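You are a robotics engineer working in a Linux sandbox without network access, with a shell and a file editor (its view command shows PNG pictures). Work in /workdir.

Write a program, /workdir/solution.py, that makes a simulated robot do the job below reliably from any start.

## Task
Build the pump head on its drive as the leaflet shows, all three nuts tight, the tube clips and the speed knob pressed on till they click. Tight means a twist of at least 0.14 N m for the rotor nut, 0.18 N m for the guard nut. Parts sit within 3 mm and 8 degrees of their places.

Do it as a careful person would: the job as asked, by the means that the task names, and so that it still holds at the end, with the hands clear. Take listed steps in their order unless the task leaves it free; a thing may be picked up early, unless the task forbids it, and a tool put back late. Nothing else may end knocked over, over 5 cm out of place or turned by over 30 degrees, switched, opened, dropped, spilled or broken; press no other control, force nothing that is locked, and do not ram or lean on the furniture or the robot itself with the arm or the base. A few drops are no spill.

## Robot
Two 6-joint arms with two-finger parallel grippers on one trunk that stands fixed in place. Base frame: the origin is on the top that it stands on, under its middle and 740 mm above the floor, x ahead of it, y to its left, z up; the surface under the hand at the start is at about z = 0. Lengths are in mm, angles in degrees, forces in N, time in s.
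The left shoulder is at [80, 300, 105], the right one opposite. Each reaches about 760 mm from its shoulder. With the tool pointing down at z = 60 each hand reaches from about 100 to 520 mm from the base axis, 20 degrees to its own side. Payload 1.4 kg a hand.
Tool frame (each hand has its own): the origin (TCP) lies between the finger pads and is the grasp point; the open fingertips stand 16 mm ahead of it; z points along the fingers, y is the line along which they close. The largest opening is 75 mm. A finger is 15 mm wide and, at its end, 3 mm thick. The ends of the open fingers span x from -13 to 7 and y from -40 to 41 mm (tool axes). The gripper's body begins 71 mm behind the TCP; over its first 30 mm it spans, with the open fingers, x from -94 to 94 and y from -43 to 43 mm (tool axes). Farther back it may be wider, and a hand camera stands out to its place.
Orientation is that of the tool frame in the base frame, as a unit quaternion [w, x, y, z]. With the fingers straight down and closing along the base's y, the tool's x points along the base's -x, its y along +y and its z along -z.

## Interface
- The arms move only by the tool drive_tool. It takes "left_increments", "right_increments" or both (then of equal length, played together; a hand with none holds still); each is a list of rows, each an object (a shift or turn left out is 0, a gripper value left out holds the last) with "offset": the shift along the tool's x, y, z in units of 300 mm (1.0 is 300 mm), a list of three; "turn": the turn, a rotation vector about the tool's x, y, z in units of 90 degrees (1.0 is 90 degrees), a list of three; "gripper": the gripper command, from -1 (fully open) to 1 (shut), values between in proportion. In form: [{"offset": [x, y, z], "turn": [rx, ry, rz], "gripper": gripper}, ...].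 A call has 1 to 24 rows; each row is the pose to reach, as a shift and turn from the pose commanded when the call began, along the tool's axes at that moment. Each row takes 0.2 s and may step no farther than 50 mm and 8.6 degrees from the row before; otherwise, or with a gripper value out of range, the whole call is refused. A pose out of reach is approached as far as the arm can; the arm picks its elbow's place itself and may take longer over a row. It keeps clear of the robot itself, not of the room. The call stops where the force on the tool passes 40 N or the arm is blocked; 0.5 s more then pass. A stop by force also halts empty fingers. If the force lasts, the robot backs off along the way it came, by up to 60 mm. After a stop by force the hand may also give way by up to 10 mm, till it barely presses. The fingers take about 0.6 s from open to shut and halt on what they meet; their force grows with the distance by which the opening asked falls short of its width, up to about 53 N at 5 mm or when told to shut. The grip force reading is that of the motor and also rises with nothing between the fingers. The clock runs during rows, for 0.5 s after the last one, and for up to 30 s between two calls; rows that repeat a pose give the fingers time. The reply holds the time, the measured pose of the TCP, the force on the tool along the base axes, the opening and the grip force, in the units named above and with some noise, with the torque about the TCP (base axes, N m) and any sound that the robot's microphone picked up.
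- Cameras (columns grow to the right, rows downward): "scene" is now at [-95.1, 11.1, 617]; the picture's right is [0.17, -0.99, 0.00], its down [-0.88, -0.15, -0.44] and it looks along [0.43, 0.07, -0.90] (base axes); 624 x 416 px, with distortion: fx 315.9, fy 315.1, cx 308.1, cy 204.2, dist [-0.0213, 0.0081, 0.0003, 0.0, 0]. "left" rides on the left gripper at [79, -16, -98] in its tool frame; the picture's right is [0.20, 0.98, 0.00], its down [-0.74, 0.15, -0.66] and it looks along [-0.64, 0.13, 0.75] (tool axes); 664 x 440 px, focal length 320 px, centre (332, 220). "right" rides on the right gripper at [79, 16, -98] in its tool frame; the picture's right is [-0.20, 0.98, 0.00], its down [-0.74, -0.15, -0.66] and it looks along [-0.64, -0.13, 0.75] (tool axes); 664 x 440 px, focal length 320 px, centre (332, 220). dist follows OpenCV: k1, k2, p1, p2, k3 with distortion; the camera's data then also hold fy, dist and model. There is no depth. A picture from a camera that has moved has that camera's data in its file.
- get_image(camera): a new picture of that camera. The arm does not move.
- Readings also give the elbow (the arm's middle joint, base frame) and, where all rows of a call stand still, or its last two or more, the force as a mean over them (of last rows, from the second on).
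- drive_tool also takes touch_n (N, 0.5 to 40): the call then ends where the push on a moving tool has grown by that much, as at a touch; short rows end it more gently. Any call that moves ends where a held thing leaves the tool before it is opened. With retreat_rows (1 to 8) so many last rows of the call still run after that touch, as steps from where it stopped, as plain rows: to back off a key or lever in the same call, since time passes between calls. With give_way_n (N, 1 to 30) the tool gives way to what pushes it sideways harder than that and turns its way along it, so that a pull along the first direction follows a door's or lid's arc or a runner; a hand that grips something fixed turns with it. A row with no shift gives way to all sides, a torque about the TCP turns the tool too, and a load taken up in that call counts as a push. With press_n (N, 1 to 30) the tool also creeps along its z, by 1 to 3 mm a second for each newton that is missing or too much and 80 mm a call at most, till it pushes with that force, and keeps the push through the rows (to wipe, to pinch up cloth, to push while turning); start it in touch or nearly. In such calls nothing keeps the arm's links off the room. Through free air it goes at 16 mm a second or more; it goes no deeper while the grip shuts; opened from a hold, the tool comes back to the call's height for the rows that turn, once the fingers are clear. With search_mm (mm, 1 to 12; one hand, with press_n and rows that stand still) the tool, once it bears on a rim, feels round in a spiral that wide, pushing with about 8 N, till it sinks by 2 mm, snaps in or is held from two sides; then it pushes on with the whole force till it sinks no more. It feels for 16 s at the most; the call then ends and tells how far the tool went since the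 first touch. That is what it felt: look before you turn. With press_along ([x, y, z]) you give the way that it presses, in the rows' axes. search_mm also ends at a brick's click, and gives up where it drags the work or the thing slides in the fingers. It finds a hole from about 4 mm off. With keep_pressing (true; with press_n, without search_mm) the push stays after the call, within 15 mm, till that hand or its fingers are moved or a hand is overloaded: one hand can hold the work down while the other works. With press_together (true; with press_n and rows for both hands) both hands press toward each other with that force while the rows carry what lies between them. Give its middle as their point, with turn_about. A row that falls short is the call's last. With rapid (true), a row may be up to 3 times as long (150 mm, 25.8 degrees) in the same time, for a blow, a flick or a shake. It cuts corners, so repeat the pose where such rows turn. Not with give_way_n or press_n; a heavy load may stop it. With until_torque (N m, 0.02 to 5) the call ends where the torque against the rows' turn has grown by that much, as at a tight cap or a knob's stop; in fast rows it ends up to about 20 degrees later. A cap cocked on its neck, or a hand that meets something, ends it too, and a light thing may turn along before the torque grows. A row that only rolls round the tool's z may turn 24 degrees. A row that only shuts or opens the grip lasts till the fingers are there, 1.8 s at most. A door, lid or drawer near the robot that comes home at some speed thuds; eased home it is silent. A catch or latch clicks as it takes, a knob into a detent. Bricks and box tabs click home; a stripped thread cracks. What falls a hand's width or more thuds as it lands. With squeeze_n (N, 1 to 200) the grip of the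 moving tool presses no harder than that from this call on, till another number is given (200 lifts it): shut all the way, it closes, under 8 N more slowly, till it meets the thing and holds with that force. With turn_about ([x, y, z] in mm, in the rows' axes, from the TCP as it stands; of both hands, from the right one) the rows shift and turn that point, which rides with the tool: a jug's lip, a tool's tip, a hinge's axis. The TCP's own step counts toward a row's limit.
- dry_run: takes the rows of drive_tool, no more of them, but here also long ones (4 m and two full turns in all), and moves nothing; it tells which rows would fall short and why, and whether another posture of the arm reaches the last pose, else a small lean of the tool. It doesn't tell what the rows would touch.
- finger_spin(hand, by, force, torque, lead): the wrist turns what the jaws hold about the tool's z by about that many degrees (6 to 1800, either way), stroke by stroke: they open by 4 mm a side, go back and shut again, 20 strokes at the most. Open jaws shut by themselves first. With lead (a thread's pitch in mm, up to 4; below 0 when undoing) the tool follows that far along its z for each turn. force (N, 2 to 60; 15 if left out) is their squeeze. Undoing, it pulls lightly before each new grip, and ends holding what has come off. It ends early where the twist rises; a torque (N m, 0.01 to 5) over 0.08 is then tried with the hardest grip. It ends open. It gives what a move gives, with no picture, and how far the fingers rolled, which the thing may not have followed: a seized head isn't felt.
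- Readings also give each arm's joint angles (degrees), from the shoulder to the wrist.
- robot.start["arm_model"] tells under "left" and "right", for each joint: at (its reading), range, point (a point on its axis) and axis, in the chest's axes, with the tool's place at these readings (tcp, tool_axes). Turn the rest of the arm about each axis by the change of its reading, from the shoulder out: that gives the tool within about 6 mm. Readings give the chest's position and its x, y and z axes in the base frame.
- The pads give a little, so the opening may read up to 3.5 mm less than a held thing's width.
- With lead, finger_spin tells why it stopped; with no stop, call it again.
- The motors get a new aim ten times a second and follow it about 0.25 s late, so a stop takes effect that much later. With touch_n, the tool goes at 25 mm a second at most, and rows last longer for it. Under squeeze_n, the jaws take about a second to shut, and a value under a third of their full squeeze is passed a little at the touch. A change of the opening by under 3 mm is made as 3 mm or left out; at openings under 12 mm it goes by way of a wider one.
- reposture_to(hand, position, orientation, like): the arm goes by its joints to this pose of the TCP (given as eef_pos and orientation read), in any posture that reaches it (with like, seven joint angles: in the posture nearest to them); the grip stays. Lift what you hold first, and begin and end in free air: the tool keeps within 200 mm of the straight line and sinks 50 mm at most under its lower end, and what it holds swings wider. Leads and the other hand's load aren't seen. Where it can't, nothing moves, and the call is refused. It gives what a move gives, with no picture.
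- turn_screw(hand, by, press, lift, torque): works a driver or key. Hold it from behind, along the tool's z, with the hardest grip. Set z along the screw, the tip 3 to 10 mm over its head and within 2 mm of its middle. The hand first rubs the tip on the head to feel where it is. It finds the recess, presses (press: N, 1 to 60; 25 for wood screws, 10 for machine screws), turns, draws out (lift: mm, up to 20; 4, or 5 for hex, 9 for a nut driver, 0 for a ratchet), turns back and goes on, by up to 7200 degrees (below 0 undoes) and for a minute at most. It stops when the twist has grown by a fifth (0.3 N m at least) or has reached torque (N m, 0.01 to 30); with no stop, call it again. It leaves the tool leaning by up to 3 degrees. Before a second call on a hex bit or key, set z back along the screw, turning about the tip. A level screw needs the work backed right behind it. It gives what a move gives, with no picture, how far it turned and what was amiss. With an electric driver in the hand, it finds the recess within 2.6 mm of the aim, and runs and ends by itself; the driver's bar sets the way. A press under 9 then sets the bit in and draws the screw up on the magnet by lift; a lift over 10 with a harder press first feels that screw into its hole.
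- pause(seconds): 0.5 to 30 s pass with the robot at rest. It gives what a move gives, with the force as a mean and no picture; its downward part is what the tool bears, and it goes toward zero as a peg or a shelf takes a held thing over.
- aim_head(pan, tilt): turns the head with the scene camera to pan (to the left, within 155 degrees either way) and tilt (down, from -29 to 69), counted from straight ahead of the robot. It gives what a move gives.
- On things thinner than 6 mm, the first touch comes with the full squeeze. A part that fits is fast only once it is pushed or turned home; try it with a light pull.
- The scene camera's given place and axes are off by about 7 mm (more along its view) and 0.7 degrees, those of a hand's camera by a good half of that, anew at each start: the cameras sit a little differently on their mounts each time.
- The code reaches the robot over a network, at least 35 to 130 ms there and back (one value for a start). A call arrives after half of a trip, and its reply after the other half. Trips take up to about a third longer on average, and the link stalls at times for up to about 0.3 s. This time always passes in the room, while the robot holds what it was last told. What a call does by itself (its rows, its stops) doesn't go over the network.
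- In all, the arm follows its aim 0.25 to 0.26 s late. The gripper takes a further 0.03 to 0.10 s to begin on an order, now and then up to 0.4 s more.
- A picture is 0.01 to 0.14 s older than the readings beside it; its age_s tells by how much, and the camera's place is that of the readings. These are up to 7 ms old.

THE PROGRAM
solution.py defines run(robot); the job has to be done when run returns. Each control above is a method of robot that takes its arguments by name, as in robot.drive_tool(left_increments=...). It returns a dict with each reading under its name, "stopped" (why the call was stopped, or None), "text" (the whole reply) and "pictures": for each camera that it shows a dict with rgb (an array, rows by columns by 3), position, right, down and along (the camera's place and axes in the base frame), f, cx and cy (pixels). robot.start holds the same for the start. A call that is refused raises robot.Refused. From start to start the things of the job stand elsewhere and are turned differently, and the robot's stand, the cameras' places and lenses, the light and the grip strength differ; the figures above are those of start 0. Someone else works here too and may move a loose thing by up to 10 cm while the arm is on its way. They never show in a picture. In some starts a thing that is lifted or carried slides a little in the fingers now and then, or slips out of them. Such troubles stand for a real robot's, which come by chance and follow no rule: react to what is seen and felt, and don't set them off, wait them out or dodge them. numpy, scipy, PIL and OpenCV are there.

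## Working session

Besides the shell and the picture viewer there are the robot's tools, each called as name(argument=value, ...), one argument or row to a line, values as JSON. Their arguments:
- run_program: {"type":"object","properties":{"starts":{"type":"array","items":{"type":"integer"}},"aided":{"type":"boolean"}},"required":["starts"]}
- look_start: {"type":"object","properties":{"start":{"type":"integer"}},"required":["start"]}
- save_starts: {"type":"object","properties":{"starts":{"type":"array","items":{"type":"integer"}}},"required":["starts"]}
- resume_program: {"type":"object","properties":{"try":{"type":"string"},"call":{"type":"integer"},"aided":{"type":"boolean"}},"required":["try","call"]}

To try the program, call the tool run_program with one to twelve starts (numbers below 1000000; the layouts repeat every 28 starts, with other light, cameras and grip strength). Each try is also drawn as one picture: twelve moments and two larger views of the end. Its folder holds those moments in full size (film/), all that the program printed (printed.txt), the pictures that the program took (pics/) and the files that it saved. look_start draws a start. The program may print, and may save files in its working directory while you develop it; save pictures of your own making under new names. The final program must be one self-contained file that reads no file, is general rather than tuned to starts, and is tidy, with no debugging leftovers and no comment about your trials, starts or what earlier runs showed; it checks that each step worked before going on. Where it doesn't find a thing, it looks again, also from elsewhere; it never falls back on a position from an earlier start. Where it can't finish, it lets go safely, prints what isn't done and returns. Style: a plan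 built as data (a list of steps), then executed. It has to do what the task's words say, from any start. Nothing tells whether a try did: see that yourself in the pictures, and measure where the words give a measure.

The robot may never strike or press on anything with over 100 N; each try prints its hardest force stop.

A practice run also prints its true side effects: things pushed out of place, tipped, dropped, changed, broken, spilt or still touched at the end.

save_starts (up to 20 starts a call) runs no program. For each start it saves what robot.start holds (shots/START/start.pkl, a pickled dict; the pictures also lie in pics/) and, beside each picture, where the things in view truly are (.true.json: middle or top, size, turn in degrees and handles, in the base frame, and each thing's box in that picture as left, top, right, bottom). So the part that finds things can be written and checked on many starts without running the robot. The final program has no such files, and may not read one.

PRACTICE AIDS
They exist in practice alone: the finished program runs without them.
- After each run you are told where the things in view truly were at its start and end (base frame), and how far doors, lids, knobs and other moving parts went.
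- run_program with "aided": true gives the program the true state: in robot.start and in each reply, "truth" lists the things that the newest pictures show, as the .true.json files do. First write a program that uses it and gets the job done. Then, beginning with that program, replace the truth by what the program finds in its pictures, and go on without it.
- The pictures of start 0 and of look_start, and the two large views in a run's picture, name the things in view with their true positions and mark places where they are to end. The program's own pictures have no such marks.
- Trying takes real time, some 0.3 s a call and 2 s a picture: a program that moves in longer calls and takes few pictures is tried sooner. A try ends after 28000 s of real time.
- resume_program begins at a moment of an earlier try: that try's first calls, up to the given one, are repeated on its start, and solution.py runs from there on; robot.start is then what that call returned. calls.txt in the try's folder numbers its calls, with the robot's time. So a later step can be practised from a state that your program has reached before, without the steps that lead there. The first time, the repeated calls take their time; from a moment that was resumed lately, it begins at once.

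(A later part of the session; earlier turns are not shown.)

```bash
cd /workdir
for s in 168 171 173 175 176 179 180 181 185 186 187 189; do echo $s $(tail -3 runs/016_start$s/notes.txt | tr '\n' ' ' | cut -c1-200); done; grep -n "SETBACK\|CHECKPOINT" runs/016_start168/notes.txt | head -20; du -sh runs; df -h . | tail -1
```

```text
168 [1307 t1946 p290] RSS 676 [1307 t1946 p290] CHECKPOINT end 1307 cpu 227 [1307 t1946 p290] END cpu 227
171 [929 t1266 p194] RSS 229 [929 t1266 p194] CHECKPOINT end 929 cpu 90 [929 t1266 p194] END cpu 90
173 [1138 t1676 p229] RSS 652 [1138 t1676 p229] CHECKPOINT end 1138 cpu 144 [1138 t1676 p229] END cpu 144
175 [1154 t1745 p234] RSS 680 [1154 t1745 p234] CHECKPOINT end 1154 cpu 130 [1154 t1745 p234] END cpu 130
176 [1606 t2402 p358] RSS 260 [1606 t2402 p358] CHECKPOINT end 1606 cpu 186 [1606 t2402 p358] END cpu 186
179 [1239 t1869 p243] RSS 673 [1239 t1869 p243] CHECKPOINT end 1239 cpu 187 [1239 t1869 p243] END cpu 187
180 [1074 t1576 p210] RSS 678 [1074 t1576 p210] CHECKPOINT end 1074 cpu 145 [1074 t1576 p210] END cpu 145
181 [1077 t1583 p212] RSS 663 [1077 t1583 p212] CHECKPOINT end 1077 cpu 133 [1077 t1583 p212] END cpu 133
185 [1039 t1546 p210] RSS 643 [1039 t1546 p210] CHECKPOINT end 1039 cpu 143 [1039 t1546 p210] END cpu 143
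186 [1118 t1615 p235] RSS 224 [1118 t1615 p235] CHECKPOINT end 1118 cpu 106 [1118 t1615 p235] END cpu 106
187 [1163 t1705 p241] RSS 645 [1163 t1705 p241] CHECKPOINT end 1163 cpu 125 [1163 t1705 p241] END cpu 125
189 [265 t414 p43] RSS 225 [265 t414 p43] CHECKPOINT end 265 cpu 59 [265 t414 p43] END cpu 59
49:[65 t96 p18] CHECKPOINT 13 65 cpu 15
100:[122 t179 p32] CHECKPOINT 12 122 cpu 22
153:[176 t261 p46] CHECKPOINT 11 176 cpu 29
202:[228 t330 p60] CHECKPOINT 10 228 cpu 35
238:[263 t380 p70] SETBACK the roller 4 has moved
287:[321 t504 p85] SETBACK the roller 4 has slipped
334:[371 t584 p98] CHECKPOINT 9 371 cpu 135
366:[417 t647 p107] CHECKPOINT 8 417 cpu 138
482:[569 t888 p138] CHECKPOINT 7 569 cpu 149
507:[617 t954 p147] CHECKPOINT 6 617 cpu 152
564:[709 t1085 p166] CHECKPOINT 5 709 cpu 170
573:[725 t1109 p169] SETBACK the red clip has slipped out of the fingers
636:[821 t1244 p191] CHECKPOINT 4 821 cpu 193
658:[866 t1307 p200] CHECKPOINT 3 866 cpu 195
779:[1043 t1555 p235] CHECKPOINT 2 1043 cpu 204
908:[1212 t1814 p268] CHECKPOINT 1 1212 cpu 216
958:[1302 t1940 p290] CHECKPOINT 0 1302 cpu 227
960:[1307 t1946 p290] CHECKPOINT end 1307 cpu 227
9.7G	runs
/dev/vda        252G   12G   70G  14% /
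```

View /workdir/runs/016_start168/film.png

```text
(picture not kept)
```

```bash
cd /workdir && sed -n 202,335p runs/016_start168/notes.txt | cut -c1-190
```

```text
[228 t330 p60] CHECKPOINT 10 228 cpu 35
[231 t334 p61]    see h drive True 0.6 0.95 [ 0.6  0.9 -0.2  0.   0.   0.1]
[231 t334 p61]    see h leaflet True 0.74 1.0 [ 2.2 -1.8 -0.1 -0.1  0.1 -0.2]
[231 t334 p61]    see h board True 0.69 0.96 [-0.   1.1 -0.3 -0.  -0.   0.1]
[231 t334 p61]    see h rack True 0.69 1.0 [ 1.1 -0.7 -0.   0.  -0.   0. ]
[231 t334 p61]    search roller 4:MISSING track:411,381 blue clip:213,-217 red clip:217,-82 guard nut 1:204,-170 guard nut 2:415,-300
[234 t341 p62]    search roller 4:477,-50
[239 t349 p63]    see r drive True 0.77 0.22 [ 1.7  1.4 -0.1  0.1 -0.1  0.2]
[239 t349 p63]    see r leaflet True 0.94 0.16 [-2.5  1.5 -0.3  0.   0.   0.3]
[239 t349 p63]    see r board True 0.61 0.36 [-1.3 -0.3 -0.   0.  -0.   0.5]
[239 t349 p63]    identify roller 4 None [('roller 4', 0.91, 0.25, 0)] None [477.4 -49.7   7.2] tilt 0.0
[242 t351 p64]    see r drive True 0.75 0.22 [-0.1 -0.2  0.4 -0.1 -0.  -0. ]
[242 t351 p64]    see r leaflet True 0.95 0.16 [-0.9  0.7 -0.1  0.   0.   0.1]
[242 t351 p64]    see r board True 0.62 0.36 [-1.  -0.3 -0.   0.  -0.   0.1]
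[242 t351 p64]    identify roller 4 None [('roller 4', 0.83, 0.26, 0)] None [477.4 -49.7   7.2] tilt 0.0
[245 t352 p65]    see r drive True 0.76 0.22 [ 0.1  0.   0.1 -0.  -0.  -0. ]
[245 t352 p65]    see r leaflet True 0.94 0.16 [-0.7  0.5 -0.1  0.   0.   0.1]
[245 t352 p65]    see r board True 0.59 0.36 [-0.5 -0.1 -0.   0.  -0.   0.1]
[245 t352 p65]    identify roller 4 None [('roller 4', 0.8, 0.25, 0)] None [477.4 -49.7   7.2] tilt 0.0
[248 t354 p66]    see r drive True 0.76 0.22 [ 0.2  0.4 -0.1  0.  -0.   0. ]
[248 t354 p66]    see r leaflet True 0.96 0.16 [-0.4  0.4 -0.1  0.   0.  -0. ]
[248 t354 p66]    see r board True 0.61 0.36 [-0.3  0.1 -0.1  0.  -0.   0. ]
[248 t354 p66]    identify roller 4 None [('roller 4', 0.86, 0.27, 0)] None [477.4 -49.7   7.2] tilt 0.0
[251 t358 p67]    see h drive True 0.59 0.95 [ 0.8  0.7 -0.1  0.   0.   0. ]
[251 t358 p67]    see h leaflet True 0.74 1.0 [ 1.5 -2.2  0.9 -0.1 -0.  -0.1]
[251 t358 p67]    see h board True 0.66 0.96 [ 1.3  1.5 -0.2 -0.  -0.  -0. ]
[251 t358 p67]    see h rack True 0.68 1.0 [ 0.8 -0.7  0.   0.  -0.   0. ]
[251 t358 p67]    search roller 4:329,123 track:411,379 blue clip:213,-217 red clip:217,-82 guard nut 1:203,-170 guard nut 2:324,598
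[254 t365 p68]    see l drive True 0.78 0.75 [-0.9  0.7  0.3  0.   0.  -0.1]
[254 t365 p68]    see l leaflet True 0.81 0.18 [-1.1  0.3 -0.4  0.   0.1 -0.1]
[254 t365 p68]    identify roller 4 False [('roller 4', 0.28, 0.95, 0)] None [328.9 122.9  66. ] tilt 0.0
[257 t368 p69]    see l drive True 0.77 0.64 [-0.4 -0.7  0.1 -0.1 -0.1  0. ]
[257 t368 p69]    identify roller 4 True [('roller 4', 0.47, 0.95, 0)] True [323.6 120.5  66. ] tilt 89.0
[257 t368 p69] cost 48.0
[257 t368 p69] leg left (22, (0, 0, 10), 45, 1.5) 0 7 0 [380.43  38.63  63.07]
[263 t380 p70]    see l roller 4 False
[263 t380 p70] SETBACK the roller 4 has moved
[267 t385 p71]    see l drive True 0.77 0.55 [-0.4 -0.6  0.1 -0.1 -0.2 -0.1]
[267 t385 p71]    identify roller 4 False [('roller 4', 0.46, 0.93, 0)] None [323.6 120.6  66. ] tilt 89.0
[270 t389 p72]    see l drive True 0.76 0.7 [ 0.8 -0.6  0.5 -0.   0.   0.2]
[270 t389 p72]    see l leaflet True 0.86 0.15 [-1.2  0.3 -0.6 -0.   0.1  0. ]
[270 t389 p72]    identify roller 4 False [('roller 4', 0.35, 0.86, 0)] None [323.6 120.5  66. ] tilt 89.0
[273 t393 p73]    see h drive True 0.58 0.95 [ 0.7  0.6 -0.1  0.   0.   0. ]
[273 t393 p73]    see h leaflet True 0.74 1.0 [ 1.2 -2.   1.1 -0.1 -0.  -0.1]
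[273 t393 p73]    see h board True 0.66 0.96 [ 1.1  1.5 -0.1 -0.  -0.  -0. ]
[273 t393 p73]    see h rack True 0.68 1.0 [ 0.7 -0.6  0.1  0.  -0.   0. ]
[273 t393 p73]    search roller 4:329,123 track:411,378 blue clip:213,-217 red clip:216,-82 guard nut 1:203,-170 guard nut 2:416,-300
[276 t400 p74]    see l drive True 0.79 0.71 [-1.1  0.8  0.3  0.   0.  -0.1]
[276 t400 p74]    see l leaflet True 0.88 0.15 [-0.9  0.3 -0.4  0.   0.1 -0.1]
[276 t400 p74]    identify roller 4 False [('roller 4', 0.29, 0.95, 0)] None [328.7 123.2  66. ] tilt 0.0
[279 t403 p75]    see l drive True 0.78 0.6 [-0.3 -0.6  0.1 -0.1 -0.1  0. ]
[279 t403 p75]    identify roller 4 False [('roller 4', 0.42, 0.93, 0)] None [328.7 123.2  66. ] tilt 0.0
[282 t406 p76]    see h drive True 0.56 0.95 [ 0.6  0.4 -0.1  0.   0.   0. ]
[282 t406 p76]    see h leaflet True 0.75 1.0 [ 1.1 -1.9  1.1 -0.1 -0.  -0.1]
[282 t406 p76]    see h board True 0.67 0.96 [ 1.   1.4  0.1 -0.  -0.   0. ]
[282 t406 p76]    see h rack True 0.67 1.0 [ 0.6 -0.5  0.1  0.  -0.   0. ]
[282 t406 p76]    search roller 4:MISSING track:411,378 blue clip:213,-217 red clip:216,-82 guard nut 1:203,-170 guard nut 2:415,-300
[285 t412 p77]    search roller 4:367,96
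[288 t414 p78]    see l drive True 0.79 0.78 [-0.6  0.5  0.5 -0.  -0.  -0.1]
[288 t414 p78]    see l leaflet True 0.86 0.21 [-0.7  0.2 -0.3  0.   0.  -0.1]
[288 t414 p78]    see l board True 0.63 0.48 [ 2.1 -0.4 -0.3 -0.  -0.  -0.6]
[288 t414 p78]    identify roller 4 False [('roller 4', 0.34, 0.74, 0)] None [367.   96.3  65.9] tilt 0.0
[291 t418 p79]    see l drive True 0.82 0.76 [ 0.7  1.1  0.4 -0.1 -0.2 -0.2]
[291 t418 p79]    see l board True 0.84 0.28 [ 1.  -0.  -0.1  0.  -0.  -0.1]
[291 t418 p79]    identify roller 4 False [('roller 4', 0.27, 1.0, 0)] None [367.   96.3  65.9] tilt 0.0
[295 t425 p80]    see h drive True 0.62 0.94 [ 0.7  2.1 -0.4  0.  -0.   0.5]
[295 t425 p80]    see h leaflet True 0.75 1.0 [ 0.9 -1.8  1.1 -0.1 -0.  -0.1]
[295 t425 p80]    see h board True 0.67 0.96 [ 0.3  1.6 -0.1 -0.  -0.   0.1]
[295 t425 p80]    see h rack True 0.67 1.0 [ 0.4 -0.4  0.1  0.   0.   0. ]
[295 t425 p80]    search roller 4:376,-31 track:411,378 blue clip:212,-219 red clip:217,-82 guard nut 1:203,-170 guard nut 2:415,-300
[298 t432 p81]    see r drive True 0.78 0.81 [ 0.8  1.1 -0.1 -0.  -0.1 -0.2]
[298 t432 p81]    see r leaflet True 0.97 0.15 [ 0.2 -0.   0.2 -0.  -0.1  0.3]
[298 t432 p81]    identify roller 4 False [('roller 4', 0.33, 0.61, 0)] None [375.5 -31.2  66. ] tilt 0.0
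[303 t442 p82]    see l drive True 0.78 0.55 [-0.1 -1.6  0.1  0.  -0.  -0.1]
[303 t442 p82]    see l leaflet True 0.87 0.18 [-1.2  1.1 -0.9  0.1  0.1  0. ]
[303 t442 p82]    see l board True 0.69 0.6 [-0.2  0.5 -0.5  0.   0.  -0.2]
[303 t442 p82]    see l rack True 0.6 0.44 [-0.3  1.7  0.2  0.   0.  -0.2]
[303 t442 p82]    identify roller 4 None [('roller 4', 0.83, 0.18, 0)] None [375.5 -31.2  66. ] tilt 0.0
[308 t453 p83]    see r drive True 0.7 0.76 [ 0.4  0.4 -0.4 -0.   0.   0.2]
[308 t453 p83]    see r leaflet True 0.65 0.29 [-0.5  0.1 -0.3 -0.   0.   0.1]
[308 t453 p83]    identify roller 4 True [('roller 4', 0.6, 0.97, 0)] True [376.5   9.2  66.2] tilt 90.0
[308 t453 p83] cost 116.0
[308 t453 p83] leg right (22, (0, 0, 10), 120, 8) -20 9.0 30 [ 111.  -117.    -0.4]
[318 t497 p84] closed in [-0.36 -0.77  0.03  0.09 -0.    0.09] [1.3, 0.5, 0.2]
[321 t504 p85]    see r roller 4 False
[321 t504 p85] SETBACK the roller 4 has slipped
[326 t508 p86]    see r drive True 0.83 0.59 [ 0.7  0.7 -0.1  0.   0.1  0.1]
[326 t508 p86]    see r leaflet True 0.94 0.21 [-1.2 -0.6 -0.7 -0.   0.1  0. ]
[326 t508 p86]    see r board True 0.65 0.36 [ 0.7  0.2 -0.2  0.  -0.  -0. ]
[326 t508 p86]    identify roller 4 None [('roller 4', 0.53, 0.37, 0)] None [377.2   7.5 113.4] tilt 90.0
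[329 t511 p87]    see r drive True 0.82 0.77 [-1.2 -1.1 -0.1  0.1 -0.  -0.2]
[329 t511 p87]    see r leaflet True 0.57 0.36 [-0.1  0.  -0.  -0.  -0.   0.1]
[329 t511 p87]    identify roller 4 True [('roller 4', 0.61, 0.52, 0)] True [347.3  10.1  63.6] tilt 1.0
[329 t511 p87] cost 55.0
[329 t511 p87] leg right (22, (0, 0, 10), 40, 8) 0 7 0 [380.04  38.57  63.07]
[337 t536 p88] closed in [ 1.43 -2.36  0.82  0.42  0.54  0.17] [0.8, 0.5, 2.2]
[340 t539 p89]    see r roller 4 True 0.61 0.63 [-9.6  0.3  8.7 -0.2  1.   0. ]
[348 t550 p91]    see r drive True 0.79 0.72 [-1.5 -1.5 -0.6 -0.   0.1 -0.3]
[348 t550 p91]    see r rotor True 0.63 0.42 [-0.2  0.1  0.1  0.   0.   0.2]
[348 t550 p91]    see l drive True 0.73 0.81 [-0.5  0.9 -0.2  0.1 -0.  -0.2]
[348 t550 p91]    see l rotor True 0.53 0.54 [ 0.8 -1.8 -0.5 -0.   0.   0. ]
[348 t550 p91]    twice roller 4 [0.63 0.39 0.39 0.39 0.39]
[348 t550 p91]    moved [-2.1  0.1  0.5 -0.1  0.  -0. ]
[353 t557 p93]    see r drive True 0.79 0.68 [ 0.3  0.1 -0.2  0.1 -0.  -0. ]
[353 t557 p93]    see r rotor True 0.64 0.42 [-0.3  0.1  0.2 -0.  -0.   0.2]
[353 t557 p93]    see l drive True 0.71 0.82 [ 0.1  0.   0.1  0.  -0.1 -0. ]
[353 t557 p93]    see l rotor True 0.53 0.54 [ 0.8 -1.6 -0.4 -0.  -0.   0. ]
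[353 t557 p93]    twice roller 4 [0.45 0.43 0.43 0.43 0.43]
[353 t557 p93]    moved [-0.1  0.   0.   0.   0.   0. ]
[353 t557 p93] miss [ 0.71 -0.23  0.6   0.01  0.04 -0.59]
[356 t560 p95]    see r drive True 0.79 0.69 [-0.5 -0.4 -0.1 -0.   0.  -0.1]
[356 t560 p95]    see r rotor True 0.66 0.42 [-0.1  0.1  0.1  0.  -0.   0.2]
[356 t560 p95]    see l drive True 0.72 0.82 [ 0.1 -0.   0.1  0.  -0.  -0. ]
[356 t560 p95]    see l rotor True 0.53 0.54 [ 0.8 -1.7 -0.4 -0.  -0.   0. ]
[356 t560 p95]    twice roller 4 [0.52 0.44 0.66 0.44 0.66]
[356 t560 p95]    moved [ 0.9  0.  -0.4  0.   0.1  0. ]
[356 t560 p95] miss [1.17 1.46 0.21 0.25 0.03 0.33]
[362 t568 p97]    see r drive True 0.76 0.69 [ 0.2  0.1 -0.2 -0.   0.1 -0. ]
[362 t568 p97]    see r rotor True 0.65 0.4 [-0.5  0.1  0.3  0.  -0.   0.1]
[362 t568 p97]    see l drive True 0.7 0.82 [ 0.2 -0.1  0.1  0.  -0.   0. ]
[362 t568 p97]    see l rotor True 0.56 0.53 [ 1.  -1.9 -0.4 -0.   0.   0. ]
[362 t568 p97]    twice roller 4 [0.63 0.43 0.63 0.43 0.63]
[362 t568 p97]    moved [-0.3  0.   0.2 -0.3 -0.2 -0. ]
[362 t568 p97] miss [ 0.32 -0.11 -1.27 -0.46 -0.29 -0.12]
[363 t570 p97] down 0 [ 1.73 -1.52 -2.09 -0.18 -0.43 -0.37] [-0.7, -0.1, 3.3]
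[364 t573 p97] down 2 [ 1.57 -1.52 -2.57  0.05 -0.72 -0.53] [-2.0, -1.9, 1.2]
[365 t576 p97] down 4 [  0.4   -2.21 -11.49   0.13   0.48  -0.58] [-1.2, -0.1, -0.4]
[368 t582 p97] sink -0.5 [ 0.75 -2.11  0.78  0.35 -0.2  -0.36] [0.1, -0.1, 0.9]
[371 t584 p98]    see r drive True 0.81 0.7 [-0.6 -0.6  0.  -0.   0.  -0.2]
[371 t584 p98]    see r rotor True 0.65 0.32 [ 0.7  0.4 -0.2  0.   0.  -3.8]
[371 t584 p98]    see r roller 4 True 0.77 0.39 [-0.7 -0.3  0.   0.2 -1.4 -0. ]
[371 t584 p98] misfit roller 4 [ 0.42 -0.1   1.39]
[371 t584 p98] CHECKPOINT 9 371 cpu 135
[374 t589 p99]    identify plate True [('plate', 0.87, 1.0, 0)] None [134.5 213.7   3.5] tilt 0.0
```

```bash
cd /workdir && cat src/c_models.py src/e_filter.py
```

```text
# ---------------------------------------------------------------- the things, each in its own frame, foot at z = 0

QUARTERS = list(itertools.product((-1, 1), repeat=2))
DECK = 55.0
SHAFT, SHAFT_TOP, SQUARE_TOP = (-27.5, 10.0), 102.0, 79.0
POST_SPAN, POST_TOP = 64.2, 113.0
STUB, STUB_TOP = (84.8, -40.1), 68.0
SOCKET_SPAN, SOCKET_Y, SOCKET_TOP = 26.05, -52.2, 65.3
PIN_SPAN, PIN_TOP = 18.0, 34.0
ROLLER_SEAT = 8.0
ROTOR_BASE, HUB_TOP, PLATE_HEIGHT, TRACK_HEIGHT, GUARD_HEIGHT, PEG_LENGTH = 7.0, 26.0, 8.0, 37.0, 8.0, 9.2
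BOARD_TOP, GUARD_REST = 14.0, 10.0


def drive_shape():
    shape, bevel = Shape(2.0), 3.5
    x, y, z = 112.5 - bevel, 70 - bevel, DECK - bevel
    shape.block(0, 0, 2 * x + bevel, 2 * y + bevel, 0, z + bevel / 2).block(0, 0, 2 * x, 2 * y, 0, DECK)
    for side in (1, -1):
        shape.rounding((-x, side * y, z), (x, side * y, z), bevel, (0, side, 1), 47)
        shape.rounding((side * x, -y, z), (side * x, y, z), bevel, (side, 0, 1), 47)
        post, socket = (SHAFT[0] + side * POST_SPAN, SHAFT[1]), (SHAFT[0] + side * SOCKET_SPAN, SOCKET_Y)
        shape.rod(*post, 2.85, DECK, POST_TOP).circle(*post, POST_TOP, 2.3, 0.3)
        shape.box(*socket, 21.6, 17.5, DECK, SOCKET_TOP, foot_weight=1).rectangle(*socket, SOCKET_TOP, 10.5, 6.45)
    for i, j in QUARTERS:
        shape.rounding((i * x, j * y, bevel), (i * x, j * y, z), bevel, (i, j, 0), 47)
    shape.box(*SHAFT, 7.6, 7.6, DECK, SQUARE_TOP, 0.5, 0.3)
    shape.rod(*SHAFT, 2.85, SQUARE_TOP, SHAFT_TOP).circle(*SHAFT, SHAFT_TOP, 2.3, 0.3)
    shape.rod(*STUB, 2.9, DECK, STUB_TOP).circle(*STUB, STUB_TOP, 2.3, 0.3).circle(*STUB, DECK, 2.9, 0.3)
    return shape.rectangle(84.7, 30.1, DECK, 40, 20)


def rotor_shape():
    shape = Shape().box(0, 0, 50, 50, 0, ROTOR_BASE).box(0, 0, 13.5, 13.5, ROTOR_BASE, HUB_TOP)
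    for i, j in QUARTERS:
        pin = (i * PIN_SPAN, j * PIN_SPAN)
        shape.rod(*pin, 2.48, ROTOR_BASE, PIN_TOP).circle(*pin, PIN_TOP, 2.0, 0.3)
    return shape.rectangle(0, 0, HUB_TOP, 9.1, 9.1)


def plate_shape():
    shape = Shape().box(0, 0, 50, 50, 0.3, PLATE_HEIGHT - 0.3, foot_weight=1).circle(0, 0, PLATE_HEIGHT - 0.3, 3.4, 0.5)
    for i, j in QUARTERS:
        shape.circle(i * PIN_SPAN, j * PIN_SPAN, PLATE_HEIGHT - 0.3, 2.85, 0.5)
    return shape


def roller_shape():
    shape = Shape(1.2).rod(0, 0, 11, 0.4, 17.6)
    for z in (0.4, 17.6):
        shape.circle(0, 0, z, 11).circle(0, 0, z, 2.7)
    return shape


def nut_shape():
    shape = Shape(1.2).rod(0, 0, 13.3, 6, 16).rod(0, 0, 7.5, 0, 6).circle(0, 0, 0, 7.5).bored(16, True)
    return shape.circle(0, 0, 16, 13.3).circle(0, 0, 6, 13.3).circle(0, 0, 16, 3.35).circle(0, 0, 0, 3.35)


def knob_shape():
    shape = Shape(1.2).rod(0, 0, 12.65, 0, 17.5).column(0, 0, 11.5, 0, 19.3).bored(19.3, False)
    return shape.circle(0, 0, 19.3, 11.5).circle(0, 0, 17.5, 12.65, 0.6).circle(0, 0, 0, 12.65).circle(0, 0, 0, 3.2)


def clip_shape():
    width, depth, slot, floor, top = 19.5, 15.3, 6.2, 15.6, 29.6
    shape = Shape(1.2).box(0, 0, 9.6, 5.4, 0.2, PEG_LENGTH, foot_weight=1).block(0, 0, width, depth, PEG_LENGTH, floor)
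    shape.rectangle(0, 0, PEG_LENGTH, width, depth)
    for side in (1, -1):
        prong = (side * (width + slot) / 4, 0, (width - slot) / 2, depth)
        shape.block(*prong, floor, top).rectangle(*prong[:2], top, *prong[2:])
        shape.line((-slot / 2, side * depth / 2, floor), (slot / 2, side * depth / 2, floor))
    for i, j in QUARTERS:
        shape.line((i * width / 2, j * depth / 2, PEG_LENGTH), (i * width / 2, j * depth / 2, top))
        shape.line((i * slot / 2, j * depth / 2, floor), (i * slot / 2, j * depth / 2, top))
    return shape


def track_shape():
    shape, arc, inner, outer, top = Shape(2.0), (-39.7, 219.7), 39.9, 51.0, TRACK_HEIGHT - 0.2
    angles = np.linspace(*arc, 19)
    for i in range(18):
        shape.solid(np.concatenate([circle_points(0, 0, z, radius, angles[i:i + 2])
                                    for z in (0, top) for radius in (inner + 0.3, outer)]))
    for radius in (inner, outer):
        shape.circle(0, 0, top, radius, 1, arc).circle(0, 0, 0.2, radius, 0.6, arc)
    shape.rounding((0, 0, 0), (0, 0, top), outer, (0, 1, 0), 130)
    for end in arc:
        face = [circle_points(0, 0, z, radius, end) for z, radius in ((0, inner), (top, inner), (top, outer), (0, outer))]
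        for i in range(4):
            shape.line(face[i - 1], face[i])
    for side, middle in ((1, 0), (-1, 180)):
        x = side * POST_SPAN
        shape.rod(x, 0, 8.9, 0, top).block(side * 54, 0, 10, 10, 0, top).circle(x, 0, top, 3.6)
        shape.circle(x, 0, top, 8.9, 1, (middle - 145, middle + 145)).circle(x, 0, 0.2, 8.9, 0.6)
    return shape


def guard_shape():
    shape, top = Shape(2.0), GUARD_HEIGHT
    for side in (1, -1):
        shape.block(side * 47.6, 0, 60.8, 56, 0, top).block(0, side * 22.6, 40, 10.8, 0, top)
        shape.circle(side * POST_SPAN, 0, top, 3.4, 0.6)
    for i, j in QUARTERS:
        shape.line((i * 78, j * 28, 0), (i * 78, j * 28, top), 0.5)
    return shape.rectangle(0, 0, top, 156, 56).rectangle(0, 0, 0, 156, 56, 0.7).circle(0, 0, top, 17.1)


def leaflet_shape():
    face = np.array([(0, -210, 12), (0, 210, 12), (138, 210, 273), (138, -210, 273)], float)
    shape = Shape(6.0).solid(np.concatenate([face, face * (1, 1, 0)]))
    for i in range(4):
        shape.line(face[i - 1], face[i])
    return shape


def board_shape():
    shape = Shape(3.0).box(0, 0, 136, 184, 0, BOARD_TOP)
    for x, y in itertools.product((-46, 0, 46), (-69, -23, 23, 69)):
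        shape.column(x, y, 2.5, BOARD_TOP, BOARD_TOP + 7)
    return shape


def rack_shape():
    shape = Shape(3.0).box(0, 0, 46, 196, 0, 30).block(0, 0, 19, 171, 30, 80)
    for y in range(-76, 77, 38):
        shape.circle(0, y, 79, 7.5, 0.5).circle(0, y, 30, 8.5, 0.5)
    return shape


Grasp = namedtuple("Grasp", "pose width point tilt cost")
Rest = namedtuple("Rest", "turn period tipping cost")
Kind = namedtuple("Kind", "shape turns grasps rests squeeze colour")
ROUND = rot_z(np.arange(0, 360, 15))


def grasps(grips, tilts, depths, behind=0.0):
    """Tool poses for grips (point, bearing, width, cost), with the point at each depth along the fingers."""
    return [Grasp(shift(*point) @ pointing(bearing, tilt) @ shift(behind, 0, -depth), width, point, tilt, cost + depth_cost)
            for point, bearing, width, cost in grips for depth, depth_cost in depths for tilt in tilts]


def flat_grasps(width):
    """Tool poses across a thin slab, with the fingertips' lowest corner just over its foot."""
    return [grasp for tilt in range(-30, 51, 5) for over, cost in ((1.6, 0), (3.0, 1.5))
            for grasp in grasps([((0, 0, over + 6.5 * abs(np.sin(np.radians(tilt)))), 0, width, cost)], [tilt], [(14.5, 0)])]


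def resting(shape, turn):
    """The pose of a turned shape that stands on z = 0 with its centre over the origin."""
    centre = apply(turn, shape.centre)
    return shift(-centre[0], -centre[1], -apply(turn, shape.corners)[:, 2].min()) @ turn


def part_kinds():
    steep, around = range(-30, 61, 5), range(-180, 180, 5)
    quarters, halves = rot_z([0, 90, 180, 270]), rot_z([0, 180])
    small = ((6, 0), (9, 1.5), (12, 4), (15, 8), (18.5, 20))
    upright, overturned, on_side = Rest(np.eye(4), 0, 30, 0), Rest(rot_y(180), 0, 30, 0), Rest(rot_y(90), 360, 20, 4)
    across_wall = [(turn, 45.3, 12.8, abs(turn) / 12) for turn in (0, -20, 20, -40, 40)] + [(turn, 55.7, 34.8, 0) for turn in (-90, 90)]
    wall = [(circle_points(0, 0, TRACK_HEIGHT, radius, 90 + turn), turn + back, width, cost)
            for turn, radius, width, cost in across_wall for back in (0, 180)]
    clip_grips = [((0, 0, 20), 90, 20, 0), ((0, 0, 20), 0, 16, 1)]
    end_on = [grasp._replace(pose=shift(0, 0, 15) @ rot_x(90) @ grasp.pose, point=(0, 0, 15))
              for grasp in grasps([((0, 0, 0), back, 30, 5) for back in (0, 180)], around, small[1:4])]
    nut = (ROUND, grasps([((0, 0, 10), 0, 26.6, 0)], around, small),
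           [upright._replace(tipping=20), overturned, on_side._replace(tipping=10), Rest(rot_y(43), 360, 0, None),
            Rest(rot_y(65), 360, 0, None)], 20)
    return {
        "rotor": Kind(rotor_shape(), quarters, flat_grasps(50) + grasps([((0, 0, 20), 0, 13.5, 15)], steep, small[:3]),
                      [Rest(np.eye(4), 90, 0, 0)], 35, "metal"),
        "plate": Kind(plate_shape(), quarters, flat_grasps(50),
                      [Rest(np.eye(4), 90, 0, 0)], 30, "black"),
        "track": Kind(track_shape(), rot_z([0]), grasps(wall, range(0, 41, 10), ((-2, 0),), 5.6),
                      [Rest(np.eye(4), 360, 0, 0)], 45, "teal"),
        "guard": Kind(guard_shape(), halves, grasps([((x, 0, 4), 0, 56, abs(x) / 4) for x in (0, -15, 15)], steep,
                                                    ((7, 0), (10, 1), (13, 3))), [Rest(np.eye(4), 180, 0, 0)], 40, "orange"),
        "roller": Kind(roller_shape(), np.concatenate([ROUND, ROUND @ shift(0, 0, 18) @ rot_y(180)]),
                       grasps([((0, 0, 10), 0, 22, 0)], around, small), [upright, on_side._replace(period=180)], 20, "white"),
        "brass nut": Kind(nut_shape(), *nut, "brass"),
        "black nut": Kind(nut_shape(), *nut, "black"),
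        "knob": Kind(knob_shape(), ROUND, grasps([((0, 0, 11), 0, 26, 0)], around, small),
                     [upright, overturned, on_side], 25, "black"),
        **{f"{colour} clip": Kind(clip_shape(), halves, grasps(clip_grips, around, small[:4]) + end_on,
                                  [Rest(rot_x(90), 360, 20, 0), Rest(rot_y(90), 360, 20, 2), Rest(rot_x(180), 180, 0, None),
                                   Rest(np.eye(4), 180, 0, 8)], 25, colour) for colour in ("blue", "red")},
    }


KINDS = part_kinds()
KINDS.update({name: Kind(shape, None, [], [Rest(np.eye(4), period, 0, 0)], 0, colour) for name, shape, period, colour in (
    ("drive", drive_shape(), 360, "cream"), ("leaflet", leaflet_shape(), 360, "paper"),
    ("board", board_shape(), 180, "slate"), ("rack", rack_shape(), 180, "steel"))})

GUARD_STAND = Shape().block(0, 0, 90, 12, -GUARD_REST, 0).block(-45, 0, 14, 62, -GUARD_REST, 0).block(45, 0, 14, 62, -GUARD_REST, 0)
FINGER_EDGES = (((-42.0, 1.55, -27.5), (-6.1, -0.4, 12.45)), ((-6.1, -0.4, 12.45), (6.4, -0.54, 12.9)),
                ((6.5, 2.5, 14.2), (6.3, 7.2, -10.9)), ((6.4, 7.9, -14.0), (6.4, 20.8, -44.4)))
FINGER_PIECES = (((-6.5, -0.5, 13), (6.5, -0.5, 13), (-6.5, 2.5, 14), (6.5, 2.5, 14),
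                  (-29, 1, -13), (6.5, 1, -13), (-29, 7.5, -13), (6.5, 7.5, -13)),
                 ((-29, 1, -13), (6.5, 1, -13), (-29, 7.5, -13), (6.5, 7.5, -13),
                  (-66, 3, -54), (6.5, 3, -54), (-66, 25, -54), (6.5, 25, -54)))


@lru_cache(maxsize=64)
def gripper_shape(opening):
    """What the hand's own camera sees of it, in the tool's frame."""
    shape = Shape().block(-44, 0, 104, 150, -90, -52)
    for side in (1, -1):
        for piece in FINGER_PIECES:
            shape.solid((np.array(piece) + (0, opening / 2, 0)) * (1, side, 1))
        for edge in FINGER_EDGES:
            shape.line(*(np.array(edge) + (0, opening / 2, 0)) * (1, side, 1))
    return shape


def finger_balls():
    """Balls (x, y, z, radius) that fill the finger on the +y side when the hand is shut."""
    balls = []
    for z in (13.5, 10.5, 7, 3, -1.5, -6.5, -12, -19, -27, -36, -46):
        inner, outer = np.interp(z, (-54, 13), (3, -0.5)), np.interp(z, (-54, -13, 14), (25, 7.5, 2.5))
        radius = (outer - inner) / 2
        far = np.interp(z - radius / 2, (-55, -33, 14), (-96, -49, -6.5))
        count = int((6.5 - far) / (2 * radius + 1)) + 1
        balls += [(x, inner + radius, z, radius) for x in np.linspace(far + radius, 6.8 - radius, count)]
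    return np.array(balls)


FINGER_BALLS = finger_balls()
PALM_BALLS = np.array([(x, y, -70, 19) for x in (-80, -56, -32, -8) for y in (-30, 0, 30)]
                      + [(-44, 0, z, 36) for z in (-105, -135, -165)] + [(-85, 0, -100, 20)])
CAMERA_BALLS = np.array([(87, -18, -108, 19), (60, -15, -119, 8), (40, -12, -120, 8), (20, -9, -121, 8)])
LINK_BALLS = {1: np.array([(0, 0, z, 48) for z in (20, 70, 120, 170, 220, 264)]),
              2: np.array([(x, 0, 60, 40) for x in (40, 90, 140, 190, 245)]),
              3: np.array([(0, 0, -35, 40), (60, 0, -72, 38)])}


def hand_balls(hand, opening):
    fingers = FINGER_BALLS + (0, opening / 2, 0, 0)
    return np.concatenate([fingers, fingers * (1, -1, 1, 1), PALM_BALLS, CAMERA_BALLS * (1, SIDE[hand], 1, 1)])


# ---------------------------------------------------------------- estimating where everything truly is

STATES = 220


class Estimate(namedtuple("Estimate", "pose slope")):
    """A pose, and the twist in its own frame for a change of each of the filter's states."""

    @classmethod
    def exact(cls, pose):
        return cls(pose, np.zeros((6, STATES)))

    def __matmul__(self, other):
        return Estimate(self.pose @ other.pose, adjoint(inv(other.pose)) @ self.slope + other.slope)

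    def inverse(self):
        return Estimate(inv(self.pose), -adjoint(self.pose) @ self.slope)


def spread_in(pose, point, sigmas):
    """The covariance of twists in a pose's frame, for sigmas along its parent's axes and about one of its points."""
    carry = adjoint(inv(pose) @ shift(*apply(pose, point)))
    return carry @ np.diag(np.square(sigmas)) @ carry.T


def match_floor(pose, centre, radius):
    """The covariance of the errors that all edge samples of a match share. Size tells little of a small thing's distance."""
    centre = apply(pose, centre)
    view = Rotation.align_vectors(unit(centre), UP)[0].as_matrix()
    carry = adjoint(inv(pose) @ frame(view, centre))
    return carry @ np.diag(np.square([max(norm(centre) / 1300, 0.15)] * 2 + [norm(centre) / radius / 3]
                                     + [max(7 / radius, 0.1)] * 3)) @ carry.T


class Filter:
    """An iterated Kalman filter over the errors of the arms and cameras and the poses of the things."""

    def __init__(self):
        self.mean, self.cov, self.used = np.zeros(STATES), np.zeros((STATES, STATES)), 0

    def add(self, sigmas, mean=0.0):
        block = slice(self.used, self.used + 6)
        self.used += 6
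        self.renew(block, np.diag(np.square(sigmas)), mean)
        return block

    def renew(self, block, cov, mean=0.0):
        self.cov[block, :] = self.cov[:, block] = 0
        self.cov[block, block], self.mean[block] = cov, mean

    def copy(self):
        return self.mean.copy(), self.cov.copy()

    def restore(self, state):
        self.mean, self.cov = (part.copy() for part in state)

    def fade(self, block, share, sigmas):
        """Keeps a share of what is known of a passing error."""
        self.mean[block] *= share
        self.cov[block, :] *= share
        self.cov[:, block] *= share
        self.cov[block, block] += np.diag(np.square(sigmas)) * (1 - share ** 2)

    def rebase(self, block, estimate):
        """Makes a block stand for the error of an estimate."""
        change = np.eye(STATES)
        change[block] = estimate.slope
        self.cov, self.mean[block] = change @ self.cov @ change.T, 0

    def twist(self, block):
        slope = np.zeros((6, STATES))
        slope[:, block] = np.eye(6)
        return Estimate(from_twist(self.mean[block]), slope)

    def spread(self, estimate):
        return estimate.slope @ self.cov @ estimate.slope.T

    def update(self, relation, pose, information, pull=np.zeros(6)):
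        """Takes in that relation() was measured to be this pose."""
        before = self.mean.copy()
        for _ in range(3):
            estimate = relation()
            shared = self.cov @ estimate.slope.T
            gain = shared @ inv(np.eye(6) + information @ estimate.slope @ shared)
            miss = to_twist(inv(estimate.pose) @ pose) + estimate.slope @ (self.mean - before)
            self.mean = before + gain @ (information @ miss + pull)
        self.cov -= gain @ information @ shared.T
        self.cov = (self.cov + self.cov.T) / 2

    def take_match(self, relation, match, floor):
        """Takes in a match, which is no surer than the floor."""
        damping = inv(np.eye(6) + match.information @ floor)
        self.update(relation, match.pose, damping @ match.information, damping @ match.pull)


class Thing:
    """A thing on the bench, in a hand or on another thing, which is then its parent."""

    def __init__(self, filter_, name, kind):
        self.filter, self.name, self.kind, self.shape = filter_, name, kind, kind.shape
        self.block = filter_.add(np.zeros(6))
        self.parent, self.anchor = None, None
        self.seen_close, self.seen_from, self.shunned = False, None, []
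        self.lost_at = self.chances = None

    def within_parent(self):
        return Estimate.exact(self.anchor) @ self.filter.twist(self.block)

    def locate(self):
        return self.parent.locate() @ self.within_parent() if self.parent else self.within_parent()

    @property
    def small(self):
        return self.shape.radius < 25

    @property
    def known(self):
        return self.anchor is not None and getattr(self.parent, "known", True)

    @property
    def pose(self):
        return self.locate().pose

    @property
    def centre(self):
        return apply(self.pose, self.shape.centre)

    @property
    def outposts(self):
        """Some points spread over its outside."""
        corners = self.shape.corners
        return apply(self.pose, corners[np.linspace(0, len(corners) - 1, min(len(corners), 32)).astype(int)]) + UP

    def put(self, pose, sigmas, parent=None):
        """Starts afresh from a pose in the parent's frame."""
        self.parent, self.anchor = parent, pose
        self.filter.renew(self.block, spread_in(pose, self.shape.centre, sigmas))

    def forget(self):
        if self.seen_close and self.known:
            self.lost_at, self.chances = self.centre, None
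        self.parent, self.anchor, self.seen_close, self.shunned = None, None, False, []

    def set_loose(self):
        """Takes it to rest where it last was, or somewhere below."""
        self.hand_to(None)
        self.seen_from = self.centre + 500 * UP

    def hand_to(self, parent):
        estimate = parent.locate().inverse() @ self.locate() if parent else self.locate()
        self.filter.rebase(self.block, estimate)
        self.parent, self.anchor = parent, estimate.pose

    def relabel(self, turn):
        """Takes a like turn of the thing for its pose."""
        estimate = self.within_parent() @ Estimate.exact(turn)
        self.filter.rebase(self.block, estimate)
        self.anchor = estimate.pose

    def loosen(self, sigmas, point=None):
        """Allows that it has moved by so much along its parent's axes, and turned so much about a point of its own."""
        point = self.shape.centre if point is None else point
        self.filter.cov[self.block, self.block] += spread_in(self.within_parent().pose, point, sigmas)

    def pin(self, pose, sigmas, point=None):
        """Takes in that it lies at a pose in its parent's frame, within the sigmas."""
        point = self.shape.centre if point is None else point
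        self.filter.update(self.within_parent, pose, inv(spread_in(pose, point, sigmas)))
```

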